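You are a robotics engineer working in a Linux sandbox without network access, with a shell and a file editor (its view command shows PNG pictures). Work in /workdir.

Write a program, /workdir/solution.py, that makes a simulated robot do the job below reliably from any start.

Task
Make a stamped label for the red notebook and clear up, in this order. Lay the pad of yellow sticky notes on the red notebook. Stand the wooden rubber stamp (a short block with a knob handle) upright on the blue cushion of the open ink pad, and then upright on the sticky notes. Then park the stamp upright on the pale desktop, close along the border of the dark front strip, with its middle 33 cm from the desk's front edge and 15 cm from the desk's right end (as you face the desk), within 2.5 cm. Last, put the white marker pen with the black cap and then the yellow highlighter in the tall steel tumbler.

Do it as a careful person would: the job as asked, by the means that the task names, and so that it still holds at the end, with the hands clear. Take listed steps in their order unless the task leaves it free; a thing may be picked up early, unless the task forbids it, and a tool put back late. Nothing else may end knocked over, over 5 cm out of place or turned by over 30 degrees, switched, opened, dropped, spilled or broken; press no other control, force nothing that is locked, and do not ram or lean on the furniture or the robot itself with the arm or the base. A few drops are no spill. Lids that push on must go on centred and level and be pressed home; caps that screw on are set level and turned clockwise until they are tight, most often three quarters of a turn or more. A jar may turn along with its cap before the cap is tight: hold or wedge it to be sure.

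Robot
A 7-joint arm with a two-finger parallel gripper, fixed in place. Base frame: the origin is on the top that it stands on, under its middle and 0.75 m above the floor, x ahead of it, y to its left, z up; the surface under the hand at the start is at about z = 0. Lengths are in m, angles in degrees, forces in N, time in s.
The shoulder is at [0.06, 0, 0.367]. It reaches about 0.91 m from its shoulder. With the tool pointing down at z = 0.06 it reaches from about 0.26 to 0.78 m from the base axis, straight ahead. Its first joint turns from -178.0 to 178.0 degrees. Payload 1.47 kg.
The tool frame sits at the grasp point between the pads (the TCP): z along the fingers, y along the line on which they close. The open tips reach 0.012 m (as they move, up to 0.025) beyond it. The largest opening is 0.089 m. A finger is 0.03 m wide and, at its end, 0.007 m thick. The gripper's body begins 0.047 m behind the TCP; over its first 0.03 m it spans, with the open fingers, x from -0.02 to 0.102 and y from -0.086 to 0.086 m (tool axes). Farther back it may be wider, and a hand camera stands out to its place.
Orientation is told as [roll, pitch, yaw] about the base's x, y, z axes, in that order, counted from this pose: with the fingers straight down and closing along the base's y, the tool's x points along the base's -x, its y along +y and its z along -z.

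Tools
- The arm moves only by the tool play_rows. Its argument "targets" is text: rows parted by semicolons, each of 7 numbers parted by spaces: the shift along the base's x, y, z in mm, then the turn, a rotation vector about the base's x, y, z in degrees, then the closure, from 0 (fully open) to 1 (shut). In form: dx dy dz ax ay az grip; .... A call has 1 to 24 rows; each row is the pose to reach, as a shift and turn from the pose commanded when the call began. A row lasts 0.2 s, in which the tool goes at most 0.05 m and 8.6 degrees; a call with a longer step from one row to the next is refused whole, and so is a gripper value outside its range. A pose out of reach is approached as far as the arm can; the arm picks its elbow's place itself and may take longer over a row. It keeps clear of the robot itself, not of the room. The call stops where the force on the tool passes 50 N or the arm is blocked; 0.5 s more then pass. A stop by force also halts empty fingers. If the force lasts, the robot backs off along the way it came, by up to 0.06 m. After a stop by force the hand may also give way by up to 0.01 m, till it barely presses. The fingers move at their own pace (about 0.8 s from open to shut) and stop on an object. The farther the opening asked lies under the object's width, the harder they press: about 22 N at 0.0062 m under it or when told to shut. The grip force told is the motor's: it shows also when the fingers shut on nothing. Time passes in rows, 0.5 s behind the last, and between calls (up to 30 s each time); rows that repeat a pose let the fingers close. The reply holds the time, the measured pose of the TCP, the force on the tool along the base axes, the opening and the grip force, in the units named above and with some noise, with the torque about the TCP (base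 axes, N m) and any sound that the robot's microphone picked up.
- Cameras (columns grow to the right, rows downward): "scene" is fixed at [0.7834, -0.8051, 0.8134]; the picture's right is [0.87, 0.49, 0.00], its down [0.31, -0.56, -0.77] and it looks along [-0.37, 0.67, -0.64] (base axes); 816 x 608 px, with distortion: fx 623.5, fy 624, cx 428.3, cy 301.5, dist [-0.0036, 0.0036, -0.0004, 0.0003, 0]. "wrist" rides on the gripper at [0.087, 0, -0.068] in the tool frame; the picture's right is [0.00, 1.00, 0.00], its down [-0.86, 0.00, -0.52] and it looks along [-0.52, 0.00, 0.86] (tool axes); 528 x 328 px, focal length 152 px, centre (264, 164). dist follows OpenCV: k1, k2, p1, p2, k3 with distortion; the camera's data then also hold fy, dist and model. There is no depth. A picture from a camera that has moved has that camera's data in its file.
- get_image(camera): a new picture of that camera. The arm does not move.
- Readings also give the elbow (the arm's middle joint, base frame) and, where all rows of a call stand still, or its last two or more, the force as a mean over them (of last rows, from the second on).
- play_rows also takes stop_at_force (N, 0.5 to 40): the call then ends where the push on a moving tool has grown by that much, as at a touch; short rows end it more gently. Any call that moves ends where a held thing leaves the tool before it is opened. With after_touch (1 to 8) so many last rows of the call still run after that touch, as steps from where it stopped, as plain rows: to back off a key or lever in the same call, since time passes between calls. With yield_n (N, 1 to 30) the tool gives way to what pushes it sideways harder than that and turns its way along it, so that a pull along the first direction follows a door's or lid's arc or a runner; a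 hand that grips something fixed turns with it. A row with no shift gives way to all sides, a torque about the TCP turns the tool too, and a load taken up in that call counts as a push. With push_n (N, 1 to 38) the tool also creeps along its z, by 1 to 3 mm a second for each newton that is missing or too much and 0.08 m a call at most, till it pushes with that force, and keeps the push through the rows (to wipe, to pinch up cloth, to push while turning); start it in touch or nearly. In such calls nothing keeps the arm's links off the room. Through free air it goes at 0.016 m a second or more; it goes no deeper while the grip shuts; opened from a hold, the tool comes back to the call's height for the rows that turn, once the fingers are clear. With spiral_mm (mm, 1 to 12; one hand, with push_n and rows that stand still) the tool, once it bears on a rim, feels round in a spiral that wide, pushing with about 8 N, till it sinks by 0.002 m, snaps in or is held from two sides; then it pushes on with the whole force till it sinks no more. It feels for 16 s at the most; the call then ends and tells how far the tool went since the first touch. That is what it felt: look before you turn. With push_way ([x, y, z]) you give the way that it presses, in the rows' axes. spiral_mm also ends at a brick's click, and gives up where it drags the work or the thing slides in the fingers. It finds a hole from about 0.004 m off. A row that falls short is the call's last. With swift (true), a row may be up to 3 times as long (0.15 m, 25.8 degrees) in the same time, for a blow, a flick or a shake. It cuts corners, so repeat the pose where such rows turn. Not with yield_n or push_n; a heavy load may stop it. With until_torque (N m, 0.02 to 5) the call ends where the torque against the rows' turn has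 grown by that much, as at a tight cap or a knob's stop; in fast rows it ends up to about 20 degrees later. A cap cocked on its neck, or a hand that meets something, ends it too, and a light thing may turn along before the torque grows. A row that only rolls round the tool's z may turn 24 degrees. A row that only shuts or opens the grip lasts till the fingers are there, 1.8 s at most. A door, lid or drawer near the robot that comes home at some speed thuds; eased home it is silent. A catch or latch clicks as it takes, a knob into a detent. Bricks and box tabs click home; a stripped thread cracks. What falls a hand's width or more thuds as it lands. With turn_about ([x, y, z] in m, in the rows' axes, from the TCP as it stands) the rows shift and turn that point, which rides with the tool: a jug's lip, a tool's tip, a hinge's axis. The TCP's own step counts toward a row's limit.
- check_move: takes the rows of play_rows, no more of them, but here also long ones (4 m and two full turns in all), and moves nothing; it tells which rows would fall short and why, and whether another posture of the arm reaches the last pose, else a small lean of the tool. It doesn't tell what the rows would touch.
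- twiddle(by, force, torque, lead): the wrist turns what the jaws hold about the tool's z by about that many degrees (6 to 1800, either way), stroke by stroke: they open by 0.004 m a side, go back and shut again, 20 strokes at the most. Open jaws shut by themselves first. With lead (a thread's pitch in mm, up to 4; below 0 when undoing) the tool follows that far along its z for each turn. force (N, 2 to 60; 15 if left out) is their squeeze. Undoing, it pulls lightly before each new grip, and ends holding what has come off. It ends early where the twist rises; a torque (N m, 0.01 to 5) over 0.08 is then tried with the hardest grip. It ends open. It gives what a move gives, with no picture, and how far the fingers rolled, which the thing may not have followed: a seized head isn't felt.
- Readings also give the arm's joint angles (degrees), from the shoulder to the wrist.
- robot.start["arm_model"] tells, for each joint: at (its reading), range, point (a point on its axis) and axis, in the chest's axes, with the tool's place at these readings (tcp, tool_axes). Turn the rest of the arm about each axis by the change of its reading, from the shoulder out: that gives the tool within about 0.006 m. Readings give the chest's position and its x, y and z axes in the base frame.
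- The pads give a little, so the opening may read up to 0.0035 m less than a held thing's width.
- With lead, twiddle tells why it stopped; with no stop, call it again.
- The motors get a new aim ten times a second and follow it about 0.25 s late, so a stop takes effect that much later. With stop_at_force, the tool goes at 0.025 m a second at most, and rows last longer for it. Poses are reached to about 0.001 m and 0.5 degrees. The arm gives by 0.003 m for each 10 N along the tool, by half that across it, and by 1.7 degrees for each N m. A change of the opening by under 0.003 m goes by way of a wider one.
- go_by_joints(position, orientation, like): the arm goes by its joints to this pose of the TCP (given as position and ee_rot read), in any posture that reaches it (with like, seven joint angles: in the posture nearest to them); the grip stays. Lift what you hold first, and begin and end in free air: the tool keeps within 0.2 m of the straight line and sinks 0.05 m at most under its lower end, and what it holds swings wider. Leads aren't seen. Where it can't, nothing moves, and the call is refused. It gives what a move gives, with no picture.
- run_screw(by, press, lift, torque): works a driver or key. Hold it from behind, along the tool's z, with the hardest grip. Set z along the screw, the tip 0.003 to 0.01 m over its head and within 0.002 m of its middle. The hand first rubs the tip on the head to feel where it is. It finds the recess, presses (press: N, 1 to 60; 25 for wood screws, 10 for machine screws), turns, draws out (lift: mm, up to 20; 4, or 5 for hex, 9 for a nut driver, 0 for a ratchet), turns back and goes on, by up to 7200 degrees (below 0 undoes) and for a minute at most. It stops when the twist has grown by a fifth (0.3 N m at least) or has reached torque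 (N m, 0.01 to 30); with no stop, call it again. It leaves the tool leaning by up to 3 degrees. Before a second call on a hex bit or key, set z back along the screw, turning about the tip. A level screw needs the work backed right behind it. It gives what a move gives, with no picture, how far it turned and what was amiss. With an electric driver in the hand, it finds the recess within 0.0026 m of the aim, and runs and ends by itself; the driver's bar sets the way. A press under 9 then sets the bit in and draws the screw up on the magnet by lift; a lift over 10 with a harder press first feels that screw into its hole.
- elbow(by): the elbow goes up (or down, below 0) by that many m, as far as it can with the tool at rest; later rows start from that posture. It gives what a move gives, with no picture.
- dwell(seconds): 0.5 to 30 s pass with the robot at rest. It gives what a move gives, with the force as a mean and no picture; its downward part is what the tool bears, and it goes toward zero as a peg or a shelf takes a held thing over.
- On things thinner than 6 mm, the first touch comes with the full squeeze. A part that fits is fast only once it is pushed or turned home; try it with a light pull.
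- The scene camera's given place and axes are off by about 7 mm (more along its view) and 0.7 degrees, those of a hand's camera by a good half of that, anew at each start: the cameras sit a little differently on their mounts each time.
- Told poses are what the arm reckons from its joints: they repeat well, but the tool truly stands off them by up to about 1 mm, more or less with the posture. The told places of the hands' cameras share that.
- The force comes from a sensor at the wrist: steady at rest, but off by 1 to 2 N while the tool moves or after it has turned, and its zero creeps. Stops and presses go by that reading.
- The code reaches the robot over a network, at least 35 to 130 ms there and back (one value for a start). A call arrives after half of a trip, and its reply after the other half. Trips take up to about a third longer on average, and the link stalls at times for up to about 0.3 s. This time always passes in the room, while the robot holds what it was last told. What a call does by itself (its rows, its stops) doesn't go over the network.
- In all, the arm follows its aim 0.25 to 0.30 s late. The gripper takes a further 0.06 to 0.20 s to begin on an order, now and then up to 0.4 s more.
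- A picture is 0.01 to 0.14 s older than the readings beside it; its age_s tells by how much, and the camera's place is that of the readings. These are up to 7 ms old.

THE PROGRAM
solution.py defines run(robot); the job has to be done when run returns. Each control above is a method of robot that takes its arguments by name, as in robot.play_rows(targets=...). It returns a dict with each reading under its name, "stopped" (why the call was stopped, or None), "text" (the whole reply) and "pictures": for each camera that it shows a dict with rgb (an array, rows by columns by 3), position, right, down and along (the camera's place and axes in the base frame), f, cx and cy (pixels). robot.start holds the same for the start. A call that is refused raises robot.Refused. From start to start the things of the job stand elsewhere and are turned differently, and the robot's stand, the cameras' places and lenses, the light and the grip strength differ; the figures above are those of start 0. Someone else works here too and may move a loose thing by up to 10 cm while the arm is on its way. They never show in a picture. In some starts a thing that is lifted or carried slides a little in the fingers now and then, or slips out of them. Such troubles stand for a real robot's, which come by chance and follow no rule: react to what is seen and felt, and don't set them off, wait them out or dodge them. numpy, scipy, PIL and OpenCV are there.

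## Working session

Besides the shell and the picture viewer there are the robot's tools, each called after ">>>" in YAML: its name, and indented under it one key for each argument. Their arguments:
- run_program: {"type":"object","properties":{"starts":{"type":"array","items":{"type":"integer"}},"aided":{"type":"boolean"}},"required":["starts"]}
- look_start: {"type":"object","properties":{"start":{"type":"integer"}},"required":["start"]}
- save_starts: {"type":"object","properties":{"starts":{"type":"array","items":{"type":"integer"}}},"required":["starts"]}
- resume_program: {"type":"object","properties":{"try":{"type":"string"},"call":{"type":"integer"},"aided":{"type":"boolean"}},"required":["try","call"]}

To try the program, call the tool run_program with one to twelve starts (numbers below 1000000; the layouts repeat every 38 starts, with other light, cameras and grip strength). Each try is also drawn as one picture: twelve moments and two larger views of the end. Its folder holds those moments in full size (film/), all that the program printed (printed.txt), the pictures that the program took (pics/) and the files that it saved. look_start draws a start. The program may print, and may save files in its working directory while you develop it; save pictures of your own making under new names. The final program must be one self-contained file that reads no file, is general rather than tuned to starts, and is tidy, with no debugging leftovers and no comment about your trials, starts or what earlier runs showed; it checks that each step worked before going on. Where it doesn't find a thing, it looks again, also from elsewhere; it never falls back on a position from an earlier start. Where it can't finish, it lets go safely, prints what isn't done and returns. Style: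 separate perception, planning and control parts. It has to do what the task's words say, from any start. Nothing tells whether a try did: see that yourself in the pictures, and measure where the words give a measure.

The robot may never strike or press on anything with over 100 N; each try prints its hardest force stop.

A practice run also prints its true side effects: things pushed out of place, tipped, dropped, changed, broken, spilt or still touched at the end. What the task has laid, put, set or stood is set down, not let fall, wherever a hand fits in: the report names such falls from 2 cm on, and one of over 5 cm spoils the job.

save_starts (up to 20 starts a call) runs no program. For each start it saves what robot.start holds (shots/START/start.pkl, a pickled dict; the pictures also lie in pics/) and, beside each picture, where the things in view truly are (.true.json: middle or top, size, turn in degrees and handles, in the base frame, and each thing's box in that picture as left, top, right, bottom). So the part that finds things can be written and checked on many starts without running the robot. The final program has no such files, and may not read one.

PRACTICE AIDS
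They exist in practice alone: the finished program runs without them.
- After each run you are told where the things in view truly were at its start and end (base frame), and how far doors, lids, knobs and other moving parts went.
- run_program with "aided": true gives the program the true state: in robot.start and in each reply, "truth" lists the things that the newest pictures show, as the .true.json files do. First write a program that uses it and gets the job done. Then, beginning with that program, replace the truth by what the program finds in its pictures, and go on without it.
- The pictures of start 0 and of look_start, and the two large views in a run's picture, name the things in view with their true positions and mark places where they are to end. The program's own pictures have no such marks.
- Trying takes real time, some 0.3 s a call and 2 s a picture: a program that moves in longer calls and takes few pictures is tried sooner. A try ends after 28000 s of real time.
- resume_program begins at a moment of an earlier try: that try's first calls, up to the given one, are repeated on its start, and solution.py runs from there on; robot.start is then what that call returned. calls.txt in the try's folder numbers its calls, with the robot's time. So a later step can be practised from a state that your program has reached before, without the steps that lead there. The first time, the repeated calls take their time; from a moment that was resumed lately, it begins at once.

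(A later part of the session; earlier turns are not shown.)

```bash
cd /workdir && cat src/a_head.py src/b_percept.py
```

```text
"""Stamp a label for the red notebook and clear up the desk.

The file has five parts: geometry (poses and the arm's kinematics), perception
(pictures to poses of things), planning (grasps, postures and paths), control
(calls to the robot) and the job itself. Lengths are in metres and angles in
radians, except where the robot's interface asks for other units.
"""
import itertools
from dataclasses import dataclass, replace
from functools import cached_property

import cv2
import numpy as np
from scipy import ndimage
from scipy.spatial import ConvexHull
from scipy.sparse.csgraph import dijkstra
from scipy.spatial.transform import Rotation

deg = np.radians
X, Y, Z = np.eye(3)


class Trouble(Exception):
    """A step didn't work; the caller may look again and retry."""


# =============================================================================
# Geometry
# =============================================================================

def unit(v):
    v = np.asarray(v, float)
    return v / np.maximum(np.linalg.norm(v, axis=-1, keepdims=True), 1e-12)


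def dot(a, b):
    return np.einsum("...i,...i->...", a, b)


def wrap(angle, period=2 * np.pi):
    return (angle + period / 2) % period - period / 2


def heading(angle):
    """Level unit vector(s) at an angle from the x axis."""
    return np.stack([np.cos(angle), np.sin(angle), np.zeros_like(angle, float)], -1)


def bearing(v):
    return np.arctan2(v[..., 1], v[..., 0])


def pose(place=(0, 0, 0), axes=None):
    matrix = np.eye(4)
    matrix[:3, 3] = place
    if axes is not None:
        matrix[:3, :3] = axes
    return matrix


def turn(axis, angle):
    """Pose that turns about an axis through the origin."""
    return pose(axes=Rotation.from_rotvec(np.asarray(axis, float) * angle).as_matrix())


def level_pose(x, y, z, yaw):
    return pose((x, y, z)) @ turn(Z, yaw)


def yaw_of(matrix):
    return bearing(matrix[..., :3, 0])


def shifted(matrix, shift):
    moved = np.array(matrix, float)
    moved[..., :3, 3] += shift
    return moved


def apply(matrix, points):
    """Points (n, 3) carried by one pose or by a stack of poses."""
    return points @ np.swapaxes(matrix[..., :3, :3], -1, -2) + matrix[..., None, :3, 3]


def pose_gap(a, b):
    """Distance and angle between two poses."""
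    angle = Rotation.from_matrix(a[:3, :3] @ b[:3, :3].T).magnitude()
    return np.linalg.norm(a[:3, 3] - b[:3, 3]), angle


def tool_pose(place, azimuth, tilt=0.0, roll=0.0):
    """Tool pointing down, tilted towards an azimuth with the camera on top, then rolled."""
    down = pose(axes=np.diag([1.0, -1.0, -1.0]))
    return pose(place) @ turn(Z, azimuth) @ turn(Y, -tilt) @ down @ turn(Z, roll)


class Arm:
    """Forward and inverse kinematics, with joints signed as the robot reads them."""

    UPPER, UPPER_OFFSET = 0.293, 0.0525
    FORE, FORE_OFFSET = 0.3425, 0.0775
    HAND, HAND_OFFSET = 0.247, 0.076
    LEAST_BEND = deg(4)
    WRIST_ANGLES = deg(np.arange(0, 360, 2.0))

    def __init__(self, start):
        model = start["arm_model"]
        self.shoulder = np.add(start["chest position"], model["point"][0])
        self.limits = deg(model["range"])
        self.links = [
            pose(offset) @ turn(X, deg(twist)) for offset, twist in (
                (self.shoulder, 0), ((0, 0, 0), -90), ((0, -self.UPPER, 0), 90),
                ((self.UPPER_OFFSET, 0, 0), 90), ((self.FORE_OFFSET, -self.FORE, 0), 90),
                ((0, 0, 0), 90), ((self.HAND_OFFSET, self.HAND, 0), -90))]

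    def frames(self, joints):
        """Poses (..., 7, 4, 4) of the links; the last one is the tool's."""
        angles = np.array(joints, float)
        angles[..., 3] = np.pi - angles[..., 3]
        spins = np.zeros(angles.shape + (4, 4))
        spins[..., 0, 0] = spins[..., 1, 1] = np.cos(angles)
        spins[..., 1, 0] = np.sin(angles)
        spins[..., 0, 1] = -spins[..., 1, 0]
        spins[..., 2, 2] = spins[..., 3, 3] = 1
        frames, frame = [], np.eye(4)
        for k, link in enumerate(self.links):
            frame = frame @ link @ spins[..., k, :, :]
            frames.append(frame)
        return np.stack(frames, -3)

    def tool(self, joints):
        return self.frames(joints)[..., 6, :, :]

    def outward(self, place):
        """Azimuth of a place as seen from the shoulder."""
        return bearing(np.asarray(place) - self.shoulder)

    def _triangle(self, wrist):
        """Line from shoulder to wrist, its normals, and the two links' angles to it."""
        upper = np.hypot(self.UPPER, self.UPPER_OFFSET)
        fore = np.hypot(self.FORE, self.FORE_OFFSET)
        span = np.linalg.norm(wrist - self.shoulder, axis=-1)
        line = (wrist - self.shoulder) / span[..., None]
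        up = unit(Z - line * line[..., 2:])
        at_shoulder = np.arccos((upper ** 2 + span ** 2 - fore ** 2) / (2 * upper * span))
        at_wrist = np.arccos((fore ** 2 + span ** 2 - upper ** 2) / (2 * fore * span))
        at_wrist[at_shoulder + at_wrist < self.LEAST_BEND] = np.nan
        return (line, up, np.cross(line, up),
                at_shoulder + np.arctan2(self.UPPER_OFFSET, self.UPPER),
                at_wrist + np.arctan2(self.FORE_OFFSET, self.FORE))

    @np.errstate(invalid="ignore")
    def postures(self, tools, swivels=None):
        """Joint angles (n, m, 7) and elbow swivels (n, m) for n tool poses; nan where none.

        The last joint's angle is swept. With swivels, only the postures nearest
        to these elbow angles are kept, for either way round of the wrist.
        """
        x, y, z, place = (tools[:, None, :3, k] for k in range(4))
        last = np.broadcast_to(np.tile(self.WRIST_ANGLES, 2), (len(tools), 2 * len(self.WRIST_ANGLES)))
        side = np.broadcast_to(np.repeat([1.0, -1.0], len(self.WRIST_ANGLES)), last.shape)

        def solve():
            offset = np.cos(last)[..., None] * x - np.sin(last)[..., None] * y
            axis6 = np.cross(offset, z)
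            triangle = self._triangle(place - self.HAND * z - self.HAND_OFFSET * offset)
            line, up, across, _, fore_angle = triangle
            a, b = dot(up, axis6), dot(across, axis6)
            spread = np.arccos(dot(line, axis6) / np.tan(fore_angle) / np.hypot(a, b))
            return axis6, triangle, wrap(np.arctan2(b, a) + side * spread)

        axis6, (line, up, across, upper_angle, fore_angle), swivel = solve()
        if swivels is not None:
            wanted = np.tile(swivels, 2)[:, None]
            ways = np.repeat([1.0, -1.0], len(swivels))[:, None]

            def nearest(miss):
                return np.argmin(np.nan_to_num(miss, nan=9), -1)[..., None]

            miss = np.where(side[:, None] == ways, abs(swivel[:, None] - wanted), np.nan)
            finer = last[0][nearest(miss)] + deg(np.linspace(-1, 1, 9))
            last, side = finer.reshape(len(tools), -1), np.repeat(ways, 9)
            miss = abs(solve()[2].reshape(finer.shape) - wanted)
            last, side = np.take_along_axis(finer, nearest(miss), -1)[..., 0], ways[:, 0]
            axis6, (line, up, across, upper_angle, fore_angle), swivel = solve()

        bulge = np.cos(swivel)[..., None] * up + np.sin(swivel)[..., None] * across
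        axis3 = np.cos(upper_angle)[..., None] * line + np.sin(upper_angle)[..., None] * bulge
        axis5 = np.cos(fore_angle)[..., None] * line - np.sin(fore_angle)[..., None] * bulge
        axis4 = np.cross(bulge, line)
        axis2 = unit(np.cross(Z, axis3))
        axis2 = np.where(dot(axis2, axis4)[..., None] < 0, -axis2, axis2)

        def between(a, b, axis):
            return np.arctan2(dot(np.cross(a, b), axis), dot(a, b))

        joints = np.stack([
            between(Y, axis2, Z), between(Z, axis3, axis2), between(axis2, axis4, axis3),
            upper_angle + fore_angle, between(axis4, axis6, axis5), between(axis5, z, axis6),
            wrap(last)], -1)
        joints[~(self.leeway(joints) > 0)] = np.nan
        return joints, swivel

    def leeway(self, joints):
        """Smallest angle that is left to any joint's end."""
        return np.minimum(joints - self.limits[:, 0], self.limits[:, 1] - joints).min(-1)

    def bend(self, joints):
        """How far the elbow is from being stretched."""
        return (joints[..., 3] - np.arctan2(self.UPPER_OFFSET, self.UPPER)
                - np.arctan2(self.FORE_OFFSET, self.FORE))

    def nearest(self, tool, joints):
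        """The posture for a tool pose that is nearest to the given joint angles, or None."""
        options = self.postures(tool[None])[0][0]
        effort = np.linalg.norm(options - joints, axis=1)
        return None if np.isnan(effort).all() else options[np.nanargmin(effort)]


# Shapes. A thing's frame has its origin in the middle of its foot, x along its
# length and z up; a pen's origin is its middle, with x towards the cap.

NOTES, NOTEBOOK, CUSHION, STAMP = "sticky notes", "notebook", "ink pad", "rubber stamp"
MARKER, HIGHLIGHTER, TUMBLER = "marker pen", "highlighter", "steel tumbler"
PENS = (MARKER, HIGHLIGHTER)
SIZE = {
    NOTES: (0.076, 0.076, 0.010), NOTEBOOK: (0.155, 0.210, 0.013), CUSHION: (0.096, 0.058, 0.014),
    STAMP: (0.060, 0.028, 0.078), MARKER: (0.135, 0.018, 0.018), HIGHLIGHTER: (0.122, 0.017, 0.017),
    TUMBLER: (0.072, 0.072, 0.160),
}
SYMMETRY = {NOTES: 90, NOTEBOOK: 180, STAMP: 180, TUMBLER: 10}
BLOCK_HEIGHT, KNOB_HEIGHT, KNOB_RADIUS = 0.021, 0.064, 0.015
BLOCK = (*SIZE[STAMP][:2], BLOCK_HEIGHT)
CASE_HALF, LID_OFFSET, LID_FLOOR, LID_RIM = (0.054, 0.036), 0.072, 0.005, 0.012
TUMBLER_BORE, TUMBLER_FLOOR = 0.031, 0.007
FULL_OPENING, FINGER_HALF_WIDTH = 0.089, 0.015
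OPEN_WIDTH = {NOTES: FULL_OPENING, STAMP: 0.062, MARKER: 0.036, HIGHLIGHTER: 0.036}
HELD_WIDTH = {NOTES: 0.076, STAMP: 0.030, MARKER: 0.018, HIGHLIGHTER: 0.017}
WRIST_CAMERA = np.array([0.087, 0, -0.068])


def beads(path, radius, spacing):
    """Spheres (x, y, z, radius) strung along a polyline."""
    path = np.asarray(path, float)
    centres = [path[:1]]
    for a, b in zip(path, path[1:]):
        centres.append(np.linspace(a, b, int(np.ceil(np.linalg.norm(b - a) / spacing)) + 1)[1:])
    centres = np.vstack(centres)
    return np.column_stack([centres, np.full(len(centres), radius)])


def carried(matrix, spheres):
    """Spheres moved by one pose or by a stack of poses."""
    centres = apply(matrix, spheres[:, :3])
    return np.concatenate([centres, np.broadcast_to(spheres[:, 3:], centres.shape[:-1] + (1,))], -1)


LINK_SPHERES = [
    beads([(0, 0, -0.23), (0, 0, 0)], 0.053, 0.046),
    beads([(0, 0, 0.08), (0, -0.11, 0.08), (0, -0.11, 0), (0, -0.21, 0)], 0.050, 0.055),
    beads([(0, 0, -0.04), (0.0525, 0, 0)], 0.048, 0.07),
    beads([(0, 0, 0.07), (0.0775, -0.07, 0.07), (0.0775, -0.08, 0), (0.0775, -0.16, 0)], 0.046, 0.04),
    np.vstack([beads([(0, 0, -0.14)], 0.042, 1),
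               beads([(0, 0.03, -0.1), (0, 0.06, -0.07), (0, 0.06, 0)], 0.033, 0.035)]),
    beads([(0, 0, 0.03), (0, 0, -0.01), (0.076, -0.005, 0), (0.076, 0.085, 0)], 0.043, 0.04),
]


def fingertip(opening):
    """How far the fingers' ends reach beyond the TCP; they ride on swinging links."""
    return np.sqrt(0.055 ** 2 - (opening / 2 - 0.009) ** 2) - 0.030


def finger_spheres(opening):
    tip, face = fingertip(opening), opening / 2
    finger = [(x, face + 0.0035, tip - back, 0.0035)
              for x in (-0.0115, 0, 0.0115) for back in (0.0035, 0.011)]
    finger += [(x, face + 0.007, tip - back, 0.007) for x in (-0.008, 0.008) for back in (0.021, 0.032)]
    finger += [(0, face + 0.011, tip - 0.046, 0.014), (0, face + 0.02, tip - 0.059, 0.013),
               (0, face + 0.029, tip - 0.074, 0.013)]
    return np.vstack([finger, np.multiply(finger, (1, -1, 1, 1))])


PALM_SPHERES = np.array(
    [(x, y, -0.055, 0.009) for x in (-0.013, 0.013) for y in np.linspace(-0.045, 0.045, 7)]
    + [(0, y, z, r) for z, r in ((-0.082, 0.031), (-0.12, 0.04)) for y in (-0.022, 0.022)]
    + [(0.087, 0, -0.072, 0.023), (0.06, 0, -0.097, 0.014), (-0.038, 0, -0.105, 0.028),
       (0, -0.042, -0.162, 0.017)])


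def hand_spheres(opening):
    return np.vstack([finger_spheres(opening), PALM_SPHERES])


def thing_spheres(name):
    """Spheres that fill a thing which can be carried."""
    length, width, height = SIZE[name]
    if name in PENS:
        end = (length - width) / 2
        return beads([(-end, 0, 0), (end, 0, 0)], width / 2, 0.015)
    radius = min(height, BLOCK_HEIGHT) / 2
    spheres = [(x * (length / 2 - radius / 2), y * (width / 2 - radius / 2), radius, radius)
               for x in (-1, 0, 1) for y in (-1, 1)]
    if name == STAMP:
        spheres += [(0, 0, 0.04, 0.011), (0, 0, KNOB_HEIGHT, KNOB_RADIUS)]
    return np.array(spheres)


def gripped(name, place, tool, width):
    """A thing's pose in the tool's frame once the fingers have drawn it to their middle, and where they touch it."""
    in_hand, contact = np.linalg.inv(tool) @ place, (fingertip(width) - 0.008) * Z
    middle = np.zeros(3)
    if name == STAMP:
        knob, middle = apply(in_hand, KNOB_HEIGHT * Z[None])[0], BLOCK_HEIGHT / 2 * Z
        if np.linalg.norm(knob - contact) < 0.025:
            return shifted(in_hand, -knob[1] * Y), knob * (1, 0, 1)
    axis = in_hand[:3, 0 if name in PENS else np.abs(in_hand[1, :3]).argmax()]
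    spin = Rotation.align_vectors(axis * ((1, 0, 1) if name in PENS else (0, 1, 0)), axis)[0].as_matrix()
    in_hand = pose(contact, spin) @ pose(-contact) @ in_hand
    return shifted(in_hand, -apply(in_hand, middle[None])[0, 1] * Y), contact


@dataclass
class Prism:
    """Upright obstacle: a rectangle grown by a radius, between two heights, maybe bored out."""
    frame: np.ndarray
    half: tuple
    radius: float
    bottom: float
    top: float
    bore: float = 0.0

    def distance(self, points):
        offset = points[..., :2] - self.frame[:2, 3]
        local = np.abs(offset @ heading(yaw_of(self.frame) + np.array([0, np.pi / 2]))[:, :2].T) - self.half
        outside = np.maximum(local, 0)
        across = np.hypot(outside[..., 0], outside[..., 1]) + np.minimum(np.maximum(local[..., 0], local[..., 1]), 0)
        across = np.maximum(across - self.radius, self.bore - across) if self.bore else across - self.radius
        along = np.maximum(self.bottom - points[..., 2], points[..., 2] - self.top)
        return np.hypot(np.maximum(across, 0), np.maximum(along, 0)) + np.minimum(np.maximum(across, along), 0)


STAND = [
    Prism(pose((0, 0.0475, 0)), (0.135, 0.1775), 0.013, 0.057, 0.113),
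    Prism(pose(), (0, 0), 0.11, 0.0, 0.07),
    Prism(pose((-0.10, 0.175, 0)), (0, 0), 0.035, 0.10, 2.0),
]


# =============================================================================
# Perception
# =============================================================================

RED, BLUE, YELLOW, WOOD, DARK, LIGHT, EDGE = range(7)
CUE_CHANNEL = np.array([0, 1, 2, 3, 4, 4, 4])
CUE_SIGN = np.array([1, 1, 1, 1, -1, 1, 1], np.float32)
CUE_FLOOR = np.array([0.3, 0.3, 0.3, 0.3, 0.1, 0.1, 0.1], np.float32)
< truncated lines 358-419 >
...49), (-0.030, 0.030), (0.013, 0.014)),
              slab(DARK, (-0.054, 0.054), (-0.036, 0.107), (0, 0.012))],
    STAMP: [turned(WOOD, [(0.046, 0.007), (0.056, 0.0125), (KNOB_HEIGHT, KNOB_RADIUS), (0.073, 0.013), (0.078, 0.009)]),
            turned(WOOD, [(BLOCK_HEIGHT, 0.007), (0.05, 0.007)]),
            slab(WOOD, (-0.030, 0.030), (-0.014, 0.014), (0.004, BLOCK_HEIGHT))],
    MARKER: [turned(DARK, [(0.0195, 0.009), (0.0675, 0.0085)], True),
             turned(LIGHT, [(-0.06, 0.0085), (0.0195, 0.0085)], True),
             turned(DARK, [(-0.0675, 0.0075), (-0.06, 0.008)], True)],
    HIGHLIGHTER: [turned(YELLOW, [(-0.053, 0.0083), (0.055, 0.0085), (0.061, 0.005)], True),
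                  turned(LIGHT, [(-0.061, 0.008), (-0.053, 0.0083)], True)],
    TUMBLER: [turned(EDGE, [(0, 0.032), (0.01, 0.0355), (0.16, 0.0365)])],
}
# One side of the stamp's block bears a white label, which may face up when the stamp lies.
LYING_STAMP = PARTS[STAMP][:2] + [Solid(EDGE, PARTS[STAMP][2].corners)]
STAND_PLATE = slab(EDGE, (-0.135, 0.135), (-0.13, 0.225), (0.07, 0.10))


@dataclass
class Outline:
    """Points on a thing's outline in its own frame, with outward normals, tangents and cues."""
    points: np.ndarray
    normals: np.ndarray
    tangents: np.ndarray
    cues: np.ndarray

    def __getitem__(self, chosen):
        return Outline(self.points[chosen], self.normals[chosen], self.tangents[chosen], self.cues[chosen])


def outline(name, place, eye, count=80):
    """About count points on the outlines of a thing's parts; short sides get more than their share."""
    parts = LYING_STAMP if name == STAMP and place[2, 2] < 0.5 else PARTS[name]
    eye = (eye - place[:3, 3]) @ place[:3, :3]
    edges = [part.silhouette(eye) for part in parts]
    starts, ends = (np.vstack([edge[k] for edge in edges]) for k in (0, 1))
    owners = np.repeat(np.arange(len(edges)), [len(edge[0]) for edge in edges])
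    spans = np.cross(unit(ends - eye), unit(starts - eye))
    lengths, normals = np.linalg.norm(spans, axis=1), unit(spans)
    shares = lengths / np.sqrt((normals @ normals.T > 0.8) @ lengths + 1e-9)
    along = np.interp((np.arange(count) + 0.5) / count, np.append(0, np.cumsum(shares)) / shares.sum(),
                      np.arange(len(shares) + 1))
    edge = along.astype(int)
    points = starts[edge] + (0.06 + 0.88 * (along - edge))[:, None] * (ends - starts)[edge]
    cues = np.array([part.cue for part in parts])[owners[edge]]
    shown = np.ones(count, bool)
    for k, part in enumerate(parts if len(edges) > 1 else ()):
        entry = part.entry(eye, points, -0.0004)
        shown &= (owners[edge] == k) | (entry > np.where((cues == part.cue) & (cues < DARK), 9, 1))
    return Outline(points, normals[edge], unit(ends - starts)[edge], cues)[shown]


class View:
    """A picture with its camera's pose, the tool's pose and the robot's parts that may hide things."""

    def __init__(self, source, picture, pose_filter, tool, spheres):
        self.source, self.filter, self.tool = source, pose_filter, tool
        self.focal = np.array([picture["f"], picture.get("fy", picture["f"])], np.float32)
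        self.centre = np.array([picture["cx"], picture["cy"]], np.float32)
        self.rgb = picture["rgb"].astype(np.float32)
        if picture.get("dist") is not None:
            matrix = np.array([[self.focal[0], 0, self.centre[0]], [0, self.focal[1], self.centre[1]], [0, 0, 1]])
            self.rgb = cv2.undistort(self.rgb, matrix, np.array(picture["dist"], float))
        axes = np.column_stack([picture["right"], picture["down"], picture["along"]])
        self.told = pose(picture["position"], Rotation.from_matrix(axes).as_matrix())
        self.spheres = spheres[np.linalg.norm(spheres[:, :3] - self.eye, axis=1) > spheres[:, 3] + 0.03]
        self.maps = None

    @property
    def camera(self):
        return self.told @ self.filter.poses[self.source]

    @property
    def eye(self):
        return self.camera[:3, 3]

    def blur(self, place):
        """By how many pixels a place may show off, as the camera's pose isn't known exactly."""
        doubt = self.filter.spread(self.source)
        return np.hypot(0.7, 0.5 * self.focal[0] * (doubt[0] / np.linalg.norm(place[:3, 3] - self.eye) + doubt[3]))

    def pixels(self, points):
        """Where points in the camera's frame show."""
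        depths = np.maximum(points[..., 2], 1e-4)
        return np.stack([points[..., k] / depths * self.focal[k] + self.centre[k] for k in (0, 1)], -1)

    def frames(self, pixels):
        return ((pixels > 2) & (pixels < np.array(self.rgb.shape[1::-1]) - 3)).all(-1)

    def project(self, points):
        return self.pixels((points - self.eye) @ self.camera[:3, :3])

    def sample(self, pixels, channels):
        """Values at pixels (m, n, 2), each of the n columns from its own channel."""
        height, width = self.maps.shape[1:]
        columns = np.clip(pixels[..., 0], 0, width - 1).astype(np.float32)
        rows = (np.clip(pixels[..., 1], 0, height - 1) + channels * height).astype(np.float32)
        return cv2.remap(self.maps.reshape(-1, width), columns, rows, cv2.INTER_LINEAR)

    def shows(self, points, others=()):
        """Which points (n, 3) are in the picture and not behind the robot or other things."""
        shown = self.frames(self.project(points))
        rays, centres = points - self.eye, self.spheres[:, :3] - self.eye
        lengths = np.linalg.norm(rays, axis=1)[:, None]
        along = rays @ centres.T / lengths
        nearest = np.clip(along, 0, lengths + 0.003)
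        misses = dot(centres, centres) - 2 * nearest * along + nearest ** 2
        shown &= (misses > (self.spheres[:, 3] + 0.002 + 1.5 * nearest / self.focal[0]) ** 2).all(1)
        shown &= STAND_PLATE.entry(self.eye, points, 0.003) > 1
        for name, place in others:
            inverse = np.linalg.inv(place)
            eye, local = apply(inverse, self.eye[None])[0], apply(inverse, points)
            for part in PARTS[name]:
                shown &= part.entry(eye, local, 0.002) > 1 - 0.008 / lengths[:, 0]
        return shown

    @cached_property
    def desktop_shown(self):
        """Per pixel: 0 where the robot hides the desktop's plane, else 1."""
        height, width = self.rgb.shape[:2]
        pixels = np.dstack(np.meshgrid(np.arange(3, width, 6), np.arange(3, height, 6)))
        rays = np.dstack([(pixels - self.centre) / self.focal, np.ones(pixels.shape[:2])]) @ self.camera[:3, :3].T
        points = self.eye + rays * self.eye[2] / np.maximum(-rays[..., 2:], 0.1)
        shown = ndimage.binary_erosion(self.shows(points.reshape(-1, 3)).reshape(pixels.shape[:2]))
        return cv2.resize(shown.astype(np.uint8), (width, height), interpolation=cv2.INTER_NEAREST)

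    @cached_property
    def _desktop_logs(self):
        return np.where(self.desktop_shown[..., None], np.log(self.rgb + 6), np.float32(np.nan))

    def colours(self, points):
        """Log colours at points (m, n, 3) on the desktop; nan where they aren't seen."""
        pixels = np.clip(self.project(points), -9, 9999).astype(np.float32)
        return cv2.remap(self._desktop_logs, pixels[..., 0], pixels[..., 1], cv2.INTER_LINEAR, borderValue=(np.nan,) * 3)


def nudged(place, change, pivot):
    """A pose after a small shift and a turn about a pivot, both in the parent's axes."""
    spin = cv2.Rodrigues(np.asarray(change[3:], float))[0]
    return pose(pivot + change[:3] + spin @ (place[:3, 3] - pivot), spin @ place[:3, :3])


@dataclass
class Sighting:
    """A thing's outline matched to the edges in one picture.

    The edges may be biased in three ways: colours bleed outwards, and the picture is shifted in u and v.
    """
    view: View
    points: np.ndarray
    directions: np.ndarray
    bias_slopes: np.ndarray
    edges: np.ndarray
    weights: np.ndarray
    share: float
    pixel_size: float

    @property
    def quality(self):
        return self.weights.mean()

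    @property
    def worth(self):
        """1 for a whole thing seen from close by, less for part of it or from afar."""
        return self.share / max(1.0, 500 * self.pixel_size)

    def misses(self, place, bias=USUAL_BIAS):
        """How far the edges lie outside the outline of a pose, in pixels."""
        return self.edges - self.bias_slopes @ bias - dot(self.view.project(apply(place, self.points)), self.directions)

    def slopes(self, place, hinge):
        """Change of the outline's pixels per shift along a frame's axes and per turn about them."""
        points, camera = apply(place, self.points), self.view.camera
        local = (points - camera[:3, 3]) @ camera[:3, :3]
        across = self.directions * self.view.focal / local[:, 2:]
        pull = np.column_stack([across, -dot(across, local[:, :2]) / local[:, 2]]) @ camera[:3, :3].T
        return np.hstack([pull @ hinge[:3, :3], np.cross(points - hinge[:3, 3], pull) @ hinge[:3, :3]])


@dataclass
class Match:
    """A thing's pose with the sightings that bear on it."""
    name: str
    place: np.ndarray
    sightings: list

    @property
    def worth(self):
        return sum(sighting.worth for sighting in self.sightings)

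    @property
    def quality(self):
        return sum(sighting.worth * sighting.quality for sighting in self.sightings) / max(self.worth, 1e-9)

    @property
    def merit(self):
        """Above 0 if the pictures speak for the pose."""
        return (self.quality - 0.4) * self.worth


def match_edges(view, name, place, bias, reach, others):
    """Looks for an edge within reach (m) of each visible point of a thing's outline."""
    whole = outline(name, place, view.eye)
    line = whole[view.shows(apply(place, whole.points), others)]
    if len(line.points) < 12:
        return None
    pixels, ahead, beside = (view.project(apply(place, line.points + step))
                             for step in (0, 1e-4 * line.tangents, reach * line.normals))
    tangents = unit(ahead - pixels)
    directions = np.column_stack([tangents[:, 1], -tangents[:, 0]])
    bias_slopes = np.column_stack([line.cues < DARK, directions])
    widths = np.clip(np.abs(dot(beside - pixels, directions)), 1.5, reach / FINEST_PIXEL)
    pixels = pixels + (bias_slopes @ bias)[:, None] * directions
    span = np.ceil(1.5 * widths.max()) + 2
    offsets = np.arange(-span, span + 0.1, 0.5)
    profile = np.mean([view.sample(pixels + offsets[:, None, None] * directions + side * tangents, CUE_CHANNEL[line.cues])
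                       for side in (-1, 0, 1)], 0)
    steps, strengths = contrast(profile[:-6], profile[6:], line.cues)
    peaks = (steps[1:-1] >= steps[:-2]) & (steps[1:-1] >= steps[2:])
    offsets = offsets[4:-4]
    merits = peaks * np.clip(strengths[1:-1], 0, 1) * np.exp(-0.5 * (offsets[:, None] / widths) ** 2)
    best, each = (merits * (1 + 0.2 * steps[1:-1] / (np.abs(steps).max(0) + 1e-6))).argmax(0), np.arange(len(pixels))
    before, peak, after = (steps[best + k, each] for k in range(3))
    found = offsets[best] + 0.25 * np.clip((after - before) / (2 * peak - before - after + 1e-6), -1, 1)
    sight, share = place[:3, 3] - view.eye, len(pixels) / len(whole.points)
    if name in PENS:
        share *= min(1.0, 2 * np.linalg.norm(np.cross(unit(sight), place[:3, 0])))
    return Sighting(view, line.points, directions, bias_slopes, dot(pixels, directions) + found, merits[best, each],
                    share, np.linalg.norm(sight) / view.focal[0])


def fit(views, name, start, hinge, spread, others):
    """Draws a thing's pose to the edges near its outline; it may shift and turn in a hinge frame by a spread."""
    bias_spreads = [np.append(HALO_SPREAD, [view.blur(start)] * 2) for view in views]
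    stiffness = np.concatenate([spread, *bias_spreads]) ** -2.0
    change, place = np.zeros(len(stiffness)), start
    biases = change[6:].reshape(-1, 3)
    for reach, rounds in ((0.006, 3), (0.004, 2), (0.003, 2), (0.002, 0)):
        sightings = {k: match_edges(view, name, place, USUAL_BIAS + biases[k], reach, others) for k, view in enumerate(views)}
        sightings = {k: sighting for k, sighting in sightings.items() if sighting}
        if not sightings:
            break
        for _ in range(rounds):
            normal, pull = np.diag(stiffness), -stiffness * change
            for k, sighting in sightings.items():
                misses = sighting.misses(place, USUAL_BIAS + biases[k])
                slopes = np.hstack([sighting.slopes(place, hinge), np.kron(np.eye(len(views))[k], sighting.bias_slopes)])
                weights = 0.4 * sighting.weights / (max(1.0, 0.7 * reach / sighting.pixel_size) ** 2 + misses ** 2)
                normal, pull = normal + slopes.T * weights @ slopes, pull + slopes.T @ (weights * misses)
            change += np.linalg.solve(normal, pull)
            place = nudged(start, (change[:6].reshape(2, 3) @ hinge[:3, :3].T).ravel(), hinge[:3, 3])
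    return Match(name, place, list(sightings.values()))


def sweep(view, name, rests, shifts, on_desk=False, count=3):
    """The poses, of some rests each moved by some shifts, whose outlines suit a picture best."""
    body = PARTS[name][0]
    middles = apply(np.array(rests), body.corners.mean(0)[None]).mean(0) + shifts
    around = np.vstack([np.zeros(3), *(part * SIZE[name][0] * heading(deg(np.arange(0, 360, step)))
                                       for part, step in ((0.2, 45), (0.36, 15))[:1 + (name in PENS)])])
    pixels = view.project(middles[:, None] + around)
    useful = view.frames(pixels) & (np.linalg.norm(middles - view.eye, axis=1) < 0.004 * view.focal[0])[:, None]
    if body.cue < DARK:
        useful &= view.sample(pixels, body.cue) > 0.5
    useful = useful.sum(1) > 1
    groups = np.unique(np.round(unit(middles[useful] - view.eye) / 0.5), axis=0, return_inverse=True)[1]
    found, inverse = [], np.linalg.inv(view.camera)
    for group in np.unique(groups):
        spots = shifts[useful][groups == group]
        moves = (spots @ inverse[:3, :3].T).astype(np.float32)[:, None]
        for rest in rests:
            line = outline(name, shifted(rest, spots.mean(0)), view.eye, 36)
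            sides = [apply(inverse @ rest, line.points + side * line.normals).astype(np.float32) for side in (-0.005, 0.005)]
            pixels = [view.pixels(moves + side) for side in sides]
            scores = contrast(*(view.sample(side, CUE_CHANNEL[line.cues]) for side in pixels), line.cues)[1] - 0.2
            if on_desk:
                scores *= cv2.remap(view.desktop_shown, pixels[0], None, cv2.INTER_NEAREST)
            scores = scores.mean(1)
            found.append((scores.max(), shifted(rest, spots[scores.argmax()])))
    chosen = []
    for score, place in sorted(found, key=lambda pair: -pair[0]):
        if score <= 0 or len(chosen) == count:
            break
        if all(shift > 0.015 or angle > deg(25) for shift, angle in (pose_gap(place, other) for other in chosen)):
            chosen.append(place)
    return chosen
```

```bash
cd /workdir && sed -n 1,80p src/b_percept.py; cat src/b_desk.py
```

```text
# =============================================================================
# Perception
# =============================================================================

RED, BLUE, YELLOW, WOOD, DARK, LIGHT, EDGE = range(7)
CUE_CHANNEL = np.array([0, 1, 2, 3, 4, 4, 4])
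CUE_SIGN = np.array([1, 1, 1, 1, -1, 1, 1], np.float32)
CUE_FLOOR = np.array([0.3, 0.3, 0.3, 0.3, 0.1, 0.1, 0.1], np.float32)
CUE_FULL = np.array([0.45, 0.45, 0.45, 0.45, 0.22, 0.1, 0.15], np.float32)
USUAL_BIAS, HALO_SPREAD = np.array([0.5, 0, 0]), 0.8
FINEST_PIXEL = 0.0005


def cue_maps(rgb):
    """Per pixel: how red, blue, yellow and wood-coloured it is, and how bright (desktop = 1)."""
    logs = np.log(cv2.GaussianBlur(rgb, (0, 0), 0.7) + 0.06)
    r, y = logs[..., 0] - logs[..., 1], logs[..., 1] - logs[..., 2]
    orange = r - 0.45 * y
    colours = [(r - 1.2 * np.maximum(y, 0) - 0.1) / 0.35, (-y - 0.5 * r - 0.18) / 0.35,
               np.min([(y - 0.07) / 0.24, (-orange - 0.05) / 0.12, (r + 0.35) / 0.15], 0),
               np.min([(y - 0.07) / 0.16, (orange + 0.14) / 0.1, (0.27 - orange) / 0.1], 0)]
    return np.stack([*np.clip(colours, 0, 1), cv2.GaussianBlur(rgb.mean(-1), (0, 0), 0.5)])


def contrast(inner, outer, cues):
    """The step from inside to outside in the direction that a cue expects, and its strength (-1 to 1)."""
    step = np.where(cues == EDGE, np.maximum(outer - inner, 0.6 * (inner - outer)), CUE_SIGN[cues] * (inner - outer))
    return step, np.clip(step / (inner + outer + CUE_FLOOR[cues]) / CUE_FULL[cues], -1, 1)


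class Solid:
    """A convex part of a thing, with the cue that tells it from what is around it."""

    def __init__(self, cue, corners):
        self.cue, self.corners = cue, np.asarray(corners, float)
        self.planes = np.unique(ConvexHull(self.corners).equations.round(6), axis=0)

    @np.errstate(divide="ignore", invalid="ignore")
    def entry(self, eye, points, grown):
        """Where sight lines enter it, as a part of the way to their points; inf if they don't."""
        rates = (points - eye) @ self.planes[:, :3].T
        parts = (grown - self.planes[:, 3] - self.planes[:, :3] @ eye) / rates
        enter, leave = np.where(rates < 0, parts, 0).max(1), np.where(rates > 0, parts, np.inf).min(1)
        return np.where(enter < leave, enter, np.inf)

    def silhouette(self, eye):
        """Starts and ends of the edges that bound it as seen from an eye, clockwise."""
        rays = self.corners - eye
        along = unit(unit(rays).mean(0))
        right = unit(np.cross(along, (0.36, 0.48, 0.8)))
        flat = rays @ np.stack([right, np.cross(along, right)], 1) / (rays @ along)[:, None]
        order = cv2.convexHull(flat.astype(np.float32), returnPoints=False)[:, 0]
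        return self.corners[order], self.corners[np.roll(order, -1)]


def slab(cue, xs, ys, zs):
    return Solid(cue, list(itertools.product(xs, ys, zs)))


def turned(cue, profile, lying=False):
    """Solid of revolution from (height, radius) pairs, about z or, lying, about x."""
    corners = np.vstack([radius * heading(deg(np.arange(0, 360, 18))) + height * Z for height, radius in profile])
    return Solid(cue, np.roll(corners, 1, 1) if lying else corners)


PARTS = {
    NOTES: [slab(YELLOW, (-0.038, 0.038), (-0.038, 0.038), (0, 0.010)),
            slab(LIGHT, (-0.038, 0.038), (-0.038, 0.038), (0.0095, 0.010))],
    NOTEBOOK: [slab(RED, (-0.076, 0.076), (-0.106, 0.106), (0.011, 0.013))],
    CUSHION: [slab(BLUE, (-0.049, 0.049), (-0.030, 0.030), (0.013, 0.014)),
              slab(DARK, (-0.054, 0.054), (-0.036, 0.107), (0, 0.012))],
    STAMP: [turned(WOOD, [(0.046, 0.007), (0.056, 0.0125), (KNOB_HEIGHT, KNOB_RADIUS), (0.073, 0.013), (0.078, 0.009)]),
            turned(WOOD, [(BLOCK_HEIGHT, 0.007), (0.05, 0.007)]),
            slab(WOOD, (-0.030, 0.030), (-0.014, 0.014), (0.004, BLOCK_HEIGHT))],
    MARKER: [turned(DARK, [(0.0195, 0.009), (0.0675, 0.0085)], True),
             turned(LIGHT, [(-0.06, 0.0085), (0.0195, 0.0085)], True),
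             turned(DARK, [(-0.0675, 0.0075), (-0.06, 0.008)], True)],
    HIGHLIGHTER: [turned(YELLOW, [(-0.053, 0.0083), (0.055, 0.0085), (0.061, 0.005)], True),


def strongest_edge(views, frame, span, offsets, turns, tint, focus=0.3):
    """The line on the desktop, near a frame's x axis, across which the log colour grows most by a tint.

    Returns the line's frame and the mean growth towards its y. What is nearer than focus counts most.
    """
    grid = np.dstack([*np.meshgrid(np.linspace(*span, 60), offsets), np.zeros((len(offsets), 60))])
    sums, counts = np.zeros((2, len(turns), len(offsets) - 4))
    for (k, angle), view in itertools.product(enumerate(turns), views):
        points = apply(frame @ turn(Z, angle), grid)
        shades = view.colours(points) @ tint
        steps = np.clip(shades[4:] - shades[:-4], -1, 1)
        weights = np.isfinite(steps) / (focus ** 2 + dot(points - view.eye, points - view.eye)[2:-2]) ** 2
        sums[k] += (weights * np.nan_to_num(steps)).sum(1)
        counts[k] += weights.sum(1)
    scores = ndimage.gaussian_filter1d(sums / (counts + 0.5 * counts.max() + 1e-9), 1.0)
    k, j = np.unravel_index(scores.argmax(), scores.shape)
    return frame @ turn(Z, turns[k]) @ pose(offsets[j + 2] * Y), sums[k, j] / (counts[k, j] + 1e-9)


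class Desk:
    """The desk's edges, in a frame whose x runs along the dark strip's border and whose y points into the pale part."""

    BRIGHTER, GREYER = np.full(3, 1 / 3), np.array([-3.0, 0, 3.0])
    PARKING_FROM_FRONT, PARKING_FROM_END = 0.33, 0.15
    FREE_DEPTH, CLUTTER_HEIGHT = 0.26, 0.05

    def __init__(self, frame):
        self.frame, self.front, self.end = frame, -self.PARKING_FROM_FRONT, np.inf

    @classmethod
    def find(cls, views):
        """The desk with its border placed roughly, or None if the views don't show it."""
        frame, growth = strongest_edge(
            views, pose(), (0.15, 0.85), np.arange(-0.32, 0.32, 0.01), deg(np.arange(-180, 180, 2)), cls.BRIGHTER, 3)
        return cls(frame) if growth > 0.4 else None

    def measure(self, views):
        """Finds the border, the right end and the front edge exactly; tells whether the end was seen."""
        def crosswise(x):
            return self.frame @ level_pose(x, 0, 0, np.pi / 2)

        middle = 0.6
        border = strongest_edge(views, self.frame @ pose(middle * X), (-0.35, 0.3), np.arange(-0.04, 0.04, 0.0015),
                                deg(np.arange(-3, 3.1, 0.25)), self.BRIGHTER)[0]
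        self.frame = border @ pose(-middle * X)
        end = strongest_edge(views, crosswise(0.9), (0.01, 0.45), np.arange(-0.4, 0.4, 0.005), [0], self.BRIGHTER)[0]
        end, end_growth = strongest_edge(views, end, (0.01, 0.3), np.arange(-0.02, 0.02, 0.0015), [0], self.BRIGHTER)
        front, front_growth = strongest_edge(
            views, self.frame, (0.15, 0.85), np.arange(-0.37, -0.28, 0.004), [0], self.GREYER)
        if end_growth > 0.2:
            self.end = self.local(end[:3, 3])[0]
        if front_growth > 0.1:
            self.front = self.local(front[:3, 3])[1]
        return end_growth > 0.2

    def local(self, points):
        return (points - self.frame[:3, 3]) @ self.frame[:3, :3]

    def pale(self, views):
        """The pale top's colour in some views of one camera."""
        band = np.dstack([*np.meshgrid(np.linspace(0.15, 0.85, 60), np.linspace(0.03, 0.2, 12)), np.zeros((12, 60))])
        colours = np.vstack([view.colours(apply(self.frame, band)).reshape(-1, 3) for view in views])
        colours = colours[np.isfinite(colours[:, 0])]
        if len(colours) < 30:
            return np.percentile(views[0].rgb, 80, (0, 1)).astype(np.float32)
        brightness = colours.mean(1)
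        low, high = np.percentile(brightness, (45, 85))
        return np.exp(np.median(colours[(brightness >= low) & (brightness <= high)], 0)) - 6

    def inset(self, points):
        """How far points lie inside the front edge and the right end."""
        local = self.local(points)
        return np.minimum(local[..., 1] - self.front, self.end - local[..., 0])

    def clutter(self, free_points):
        """The back of the desk, where other people's things lie, as an obstacle; it begins well behind some points."""
        depth = max([self.FREE_DEPTH] + [self.local(point)[1] + 0.06 for point in free_points])
        return Prism(self.frame @ pose((depth + 0.5) * Y), (2, 0.5), 0, 0, self.CLUTTER_HEIGHT)

    def parking(self):
        """Where the stamp is to stand: at the given measures, and wholly on the pale top."""
        if np.isinf(self.end):
            raise Trouble("the desk's right end isn't to be seen")
        depth = np.clip(self.front + self.PARKING_FROM_FRONT, SIZE[STAMP][1] / 2 + 0.003, 0.024)
        return self.frame @ pose((self.end - self.PARKING_FROM_END, depth, 0))
```

```bash
cd /workdir && cat src/b_world.py
```

```text
STANDING = np.array([0.03, 0.03, 0.0003, 0.003, 0.003, 0.4])
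FALLEN = np.array([0.03, 0.03, 0.006, 0.1, 0.1, 0.4])
GRIPPED = np.array([0.002, 0.0005, 0.002, 0.01, 0.03, 0.01])
SLIDING = np.array([0.004, 0.0005, 0.004, 0.02, 0.3, 0.02])
NUDGED = np.array([0.008, 0.008, 0.001, 0.003, 0.003, 0.15])
RELEASED = np.array([0.002, 0.002, 0.001, 0.003, 0.003, 0.04])


class PoseFilter:
    """Kalman filter over the poses of things and the cameras' offsets from their told poses.

    The errors are small shifts and turns: a free thing's in the base's axes about its origin,
    a camera's in its told frame, and the held thing's, whose pose is kept relative to the tool,
    in the tool's axes about the point where the pads touch it.
    """

    MOUNT_SPREADS = {"wrist": (0.005, 0.008), "scene": (0.009, 0.014)}
    MODEL_ERROR = np.array([0.0006, 0.0006, 0.0006, 0.005, 0.005, 0.008])
    SURPRISE = 30.0

    def __init__(self):
        names = [*self.MOUNT_SPREADS, *SIZE]
        self.slots = {name: slice(6 * k, 6 * k + 6) for k, name in enumerate(names)}
        self.poses = {camera: np.eye(4) for camera in self.MOUNT_SPREADS}
        self.held = self.contact = None
        self.covariance = np.zeros((6 * len(names), 6 * len(names)))
        self.doubt_all()

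    def place(self, name, tool):
        return tool @ self.poses[name] if name == self.held else self.poses[name].copy()

    def hinge(self, name, place, tool):
        return tool @ pose(self.contact) if name == self.held else pose(place[:3, 3])

    def spread(self, name):
        return np.sqrt(np.diag(self.covariance)[self.slots[name]])

    def restart(self, name, start, spread):
        """Forgets what was known of a pose."""
        slot = self.slots[name]
        self.poses[name] = start.copy()
        self.covariance[slot] = self.covariance[:, slot] = 0
        self.covariance[slot, slot] = np.diag(spread ** 2)

    def doubt_all(self):
        """Keeps the poses as first guesses only."""
        for name, matrix in self.poses.items():
            self.restart(name, matrix, STANDING if name in SIZE else np.repeat(self.MOUNT_SPREADS[name], 3))

    def loosen(self, name, spread):
        self.covariance[self.slots[name], self.slots[name]] += np.diag(spread ** 2)

    def update(self, name, sighting):
        """Takes in a sighting, unless it is too far from what is known; tells whether it did."""
        view = sighting.view
        place = self.place(name, view.tool)
        own = sighting.slopes(place, self.hinge(name, place, view.tool))
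        slopes = np.zeros((len(own), len(self.covariance)))
        slopes[:, self.slots[name]] = own
        slopes[:, self.slots[view.source]] = -sighting.slopes(place, view.told)
        misses, free = sighting.misses(place), np.hstack([own, sighting.bias_slopes])
        roots = np.sqrt(sighting.weights + 1e-3)
        regular = free @ np.linalg.lstsq(free * roots[:, None], misses * roots, rcond=1e-5)[0]
        shared = np.column_stack([own * self.MODEL_ERROR, sighting.bias_slopes * (HALO_SPREAD, 0.5, 0.5),
                                  np.full(len(own), 0.5)])
        covariance = (slopes @ self.covariance @ slopes.T + shared @ shared.T
                      + np.diag((1 + (misses - regular) ** 2) / roots ** 2))
        if regular @ np.linalg.solve(covariance, regular) > self.SURPRISE:
            return False
        gain = np.linalg.solve(covariance, slopes @ self.covariance).T
        change = gain @ misses
        self.covariance -= gain @ covariance @ gain.T
        for name, matrix in self.poses.items():
            pivot = self.hinge(name, matrix, np.eye(4))[:3, 3] if name in SIZE else np.zeros(3)
            self.poses[name] = nudged(matrix, change[self.slots[name]], pivot)
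        return True


def nearest_twin(name, place, other):
    """Of the poses in which a symmetric thing looks as at a place, the one most like another."""
    twins = [place @ turn(Z, angle) for angle in deg(np.arange(0, 360, SYMMETRY.get(name, 360)))]
    return min(twins, key=lambda twin: np.linalg.norm(twin - other))


def resting_poses(name):
    """The ways in which a thing may lie on a level top at the origin, in steps of its turn."""
    width = SIZE[name][1]
    rests = [(pose(width / 2 * Z) if name in PENS else pose(), SYMMETRY.get(name, 360))]
    if name == STAMP:
        rests += [(pose((0, KNOB_HEIGHT, KNOB_RADIUS)) @ turn(X, deg(90)), 360),
                  (pose((0.061, 0, 0.035)) @ turn(Y, deg(-108)), 360)]
    return [[turn(Z, angle) @ rest for angle in deg(np.arange(0, period, 10))] for rest, period in rests]


def resting_way(name, place):
    """The resting pose that a thing would settle into from a pose, apart from its turn."""
    rests = [way[0] @ turn(Z, angle) for way in resting_poses(name) for angle in (0, np.pi)]
    return max(rests, key=lambda rest: rest[2, :3] @ place[2, :3])


class World:
    """What is known of the desk and the things on it."""

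    ORDER = (NOTEBOOK, NOTES, CUSHION, HIGHLIGHTER, STAMP, TUMBLER, MARKER)
    LEAST_QUALITY, SURE_QUALITY = 0.45, 0.6

    def __init__(self, arm):
        self.arm, self.filter = arm, PoseFilter()
        self.desk, self.pale = None, {}
        self.stowed, self.handled = set(), set()
        self.taking_tool = self.taken_from = None

    @property
    def held(self):
        return self.filter.held

    @property
    def in_hand(self):
        return self.filter.poses.get(self.held)

    def places(self):
        """Poses of the things that are known to be on the desk."""
        return {name: place.copy() for name, place in self.filter.poses.items()
                if name in SIZE and name != self.held and name not in self.stowed}

    def view(self, source, picture, joints, tool, opening):
        frames = self.arm.frames(joints)
        spheres = [carried(frame, link) for frame, link in zip(frames, LINK_SPHERES)]
        view = View(source, picture, self.filter, tool, np.vstack(spheres + [carried(tool, hand_spheres(opening))]))
        if source in self.pale:
            view.maps = cue_maps(view.rgb / self.pale[source])
        return view

    def _known(self):
        return [name for name in self.ORDER if name in self.filter.poses and name not in self.stowed]

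    def _bases(self, name):
        """The flat things on which a thing may lie."""
        return [base for base in (NOTEBOOK, CUSHION, NOTES) if name in HELD_WIDTH and base != name and base in self.places()]

    def _top(self, base, points, grown=0.0):
        """Height of a flat thing's top under some points; 0 beside it."""
        place = self.filter.poses[base]
        tops = [(0, np.divide(SIZE[base][:2], 2), SIZE[base][2])]
        if base == CUSHION:
            tops = [(0, CASE_HALF, SIZE[base][2]), (LID_OFFSET, CASE_HALF, LID_FLOOR)]
        local = apply(np.linalg.inv(place), points)[..., :2]
        return np.max([(np.abs(local - (0, offset)) < np.add(half, grown)).all(-1) * (place[2, 3] + height)
                       for offset, half, height in tops], 0)

    def _ground(self, name, points, grown=0.0):
        """Height of what a thing would lie on at some points."""
        return np.max([np.zeros(len(points))] + [self._top(base, points, grown) for base in self._bases(name)], 0)

    def beneath(self, name):
        """The flat things on which a thing lies, wholly or in part."""
        places = self.places()
        if name not in places:
            return []
        points = carried(places[name], thing_spheres(name))[:, :3]
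        return [base for base in self._bases(name) if (self._top(base, points) > 0).any()]

    def levelled(self, name, place):
        """A pose set level on what lies beneath it."""
        rest = resting_way(name, place)
        axis, height = 0 if rest[2, 2] > 0.5 else 2, self._ground(name, place[None, :3, 3])[0] + rest[2, 3]
        return level_pose(*place[:2, 3], height, bearing(place[:3, axis]) - bearing(rest[:3, axis])) @ pose(axes=rest[:3, :3])

    def _looseness(self, name, place):
        """How far a thing found at a place may be from lying or standing level."""
        if name == self.held:
            return SLIDING
        if name not in self.handled:
            return STANDING
        points = carried(place, thing_spheres(name))[:, :3]
        low, high = self._ground(name, points).min(), self._ground(name, points, 0.005).max()
        return STANDING if high - low < 0.002 and abs(low - LID_FLOOR) > 0.002 else FALLEN

    def _fit(self, views, name, place):
        tool, height_doubt = views[0].tool, max(self.filter.spread(view.source)[2] for view in views)
        spread = np.hypot(self._looseness(name, place), height_doubt * (np.arange(6) == 2))
        others = [(other, self.filter.place(other, tool)) for other in self._known() if other != name]
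        return fit(views, name, place, self.filter.hinge(name, place, tool), spread, others)

    def _guesses(self, view, name, around):
        """Poses that may suit a view: in the hand, around a pose, or anywhere on the desk."""
        if name == self.held:
            slides = np.array(list(itertools.product(np.arange(-0.018, 0.019, 0.006), [0], (-0.006, 0, 0.006, 0.012))))
            contact = self.filter.contact
            rests = [view.tool @ nudged(self.in_hand, np.append(np.zeros(3), angle * Y), contact)
                     for angle in deg(np.arange(-90, 91, 3))]
            return sweep(view, name, rests, np.zeros((1, 3))) + sweep(view, name, rests, slides @ view.tool[:3, :3].T)
        centre, reach = (self.arm.shoulder, 1.0) if around is None else (around[:3, 3], 0.13)
        steps = np.arange(-reach, reach, 0.012 if name == NOTEBOOK else 0.006)
        shifts = np.dstack([*np.meshgrid(steps, steps), np.zeros((len(steps),) * 2)]).reshape(-1, 3)
        shifts = shifts[np.linalg.norm(shifts, axis=1) < reach] + centre * (1, 1, 0)
        local = self.desk.local(shifts)
        shifts = shifts[(self.desk.inset(shifts) > -0.02) & (local[:, 0] > -0.05) & (local[:, 1] < Desk.FREE_DEPTH + 0.1)]
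        if name in self.handled:
            shifts[:, 2] = self._ground(name, shifts)
        ways, regions = resting_poses(name)[:None if name in self.handled else 1], [shifts]
        if name == HIGHLIGHTER and NOTES in self.places():
            on_yellow = self._top(NOTES, shifts, 0.012) > 0
            regions = [shifts[~on_yellow], shifts[on_yellow]]
        return [place for rests in ways for region in regions if len(region)
                for place in sweep(view, name, rests, region, on_desk=True)]

    def _appeal(self, match):
        """A match's merit, less a charge for how far it has the held thing slide between the pads or swing upwards."""
        if match.name != self.held or not match.sightings:
            return match.merit
        in_hand, contact = np.linalg.inv(match.sightings[0].view.tool) @ match.place, self.filter.contact
        slide = np.linalg.norm(apply(in_hand @ np.linalg.inv(self.in_hand), contact[None]) - contact)
        rise = (self.taking_tool @ in_hand - self.taken_from)[2, 3]
        return match.merit - 6 * slide - 10 * max(rise - 0.005, 0)

    def _search(self, views, name, around=None):
        """The match that suits some views best."""
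        matches = [self._fit([view], name, place) for view in views for place in self._guesses(view, name, around)]
        if len(views) > 1:
            matches = [self._fit(views, name, match.place) for match in sorted(matches, key=self._appeal)[-5:]]
        return max(matches, key=self._appeal, default=Match(name, around, []))

    def _confirm(self, matches):
        """Takes in those of some one-view matches that are clear and suit what is known; tells if the best did."""
        clear = sorted((match for match in matches if match.quality > self.LEAST_QUALITY), key=lambda match: -match.worth)
        taken = [self.filter.update(match.name, *match.sightings) for match in clear]
        return bool(taken) and taken[0]

    def _adopt(self, views, name, place):
        """Starts a thing's pose anew."""
        looseness = self._looseness(name, place)
        start = np.linalg.inv(views[0].tool) @ place if name == self.held else place
        self.filter.restart(name, self.levelled(name, start) if looseness is STANDING else start, looseness)
        self._confirm([self._fit([view], name, place) for view in views])

    def _follow(self, views, name, sought):
        """Updates a thing's pose, looking round it if it isn't just where it was; tells whether it was seen."""
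        place = self.filter.place(name, views[0].tool)
        matches = [self._fit([view], name, place) for view in views]
        usual = Match(name, place, [sighting for match in matches for sighting in match.sightings])
        if sought or (usual.quality < self.LEAST_QUALITY and usual.worth > 0.5):
            rival = self._search(views, name, place)
            tipped = name == STAMP and len(views) == 1 and abs(rival.place[2, 2] - place[2, 2]) > 0.5
            lead = 0.04 if sought and name != self.held and not tipped else 0.15
            if (rival.quality > max(self.SURE_QUALITY, usual.quality + lead)
                    and (rival.worth > 0.75 * usual.worth or usual.quality < 0.3)
                    and self._appeal(rival) > (0.3 if name == TUMBLER else 0.1 if sought else 0.15)):
                place = nearest_twin(name, rival.place, place)
                if not self._confirm([self._fit([view], name, place) for view in views]):
                    self._adopt(views, name, place)
                return True
        if self._confirm(matches):
            return True
        if sought and usual.quality > self.SURE_QUALITY and usual.worth > 0.4:
            self.filter.loosen(name, SLIDING if name == self.held else NUDGED)
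            return self._confirm(matches)
        return False

    def survey(self, views):
        """Finds the things that aren't known yet, and the cameras' offsets, in views of the whole desk."""
        for source in self.filter.MOUNT_SPREADS:
            self.pale[source] = self.desk.pale([view for view in views if view.source == source])
        for view in views:
            view.maps = cue_maps(view.rgb / self.pale[view.source])
        for name in self.ORDER:
            if name not in self.filter.poses:
                self.locate(views, name)
        for _ in range(2):
            matches = [self._fit([view], name, self.filter.poses[name]) for view in views for name in self._known()]
            self.filter.doubt_all()
            self._confirm(matches)

    def locate(self, views, name):
        """Looks for a thing all over the desk; tells whether it was found."""
        match = self._search(views, name)
        if match.merit > 0.15:
            self._adopt(views, name, match.place)
        return match.merit > 0.15

    def observe(self, views, sought=()):
        """Takes in views made at one pose of the arm; returns the names of the things seen in them."""
        for name in self._known():
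            self.filter.loosen(name, 0.15 * (GRIPPED if name == self.held else RELEASED))
        return {name for name in self._known() if self._follow(views, name, name in sought or name == self.held)}

    def take(self, name, tool, width):
        """The fingers have closed on a thing."""
        in_hand, contact = gripped(name, self.filter.poses[name], tool, width)
        self.filter.held, self.filter.contact = name, contact
        self.taking_tool, self.taken_from = tool, tool @ in_hand
        self.filter.restart(name, in_hand, GRIPPED)
        self.handled.add(name)

    def release(self, tool):
        """The held thing has been set down level, or it has left the fingers."""
        name, place = self.held, tool @ self.in_hand
        self.filter.held = None
        self.filter.restart(name, self.levelled(name, place), RELEASED)

    def tumbler_inside(self, view):
        """A map of the log colours within the tumbler's rim; nan outside it."""
        steps = np.linspace(-1, 1, 45) * (TUMBLER_BORE - 0.003)
        grid = np.dstack([*np.meshgrid(steps, steps), np.zeros((len(steps),) * 2)])
        pixels = view.project(self.filter.poses[TUMBLER][:3, 3] + SIZE[TUMBLER][2] * Z + grid).astype(np.float32)
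        logs = np.log(cv2.remap(cv2.GaussianBlur(view.rgb, (0, 0), 0.8), pixels, None, cv2.INTER_LINEAR) + 15)
        return np.where(np.linalg.norm(grid, axis=-1, keepdims=True) <= steps[-1], logs, np.nan)


def changed_share(before, after):
    """The share of a map of log colours that has changed, apart from exposure and small shifts."""
    after = after - np.nanmedian(after - before)
    low = ndimage.minimum_filter(np.nan_to_num(before, nan=9), (5, 5, 1))
    high = ndimage.maximum_filter(np.nan_to_num(before, nan=0), (5, 5, 1))
    return (np.maximum(after - high, low - after).max(-1) > 0.15).sum() / np.isfinite(before[..., 0]).sum()
```

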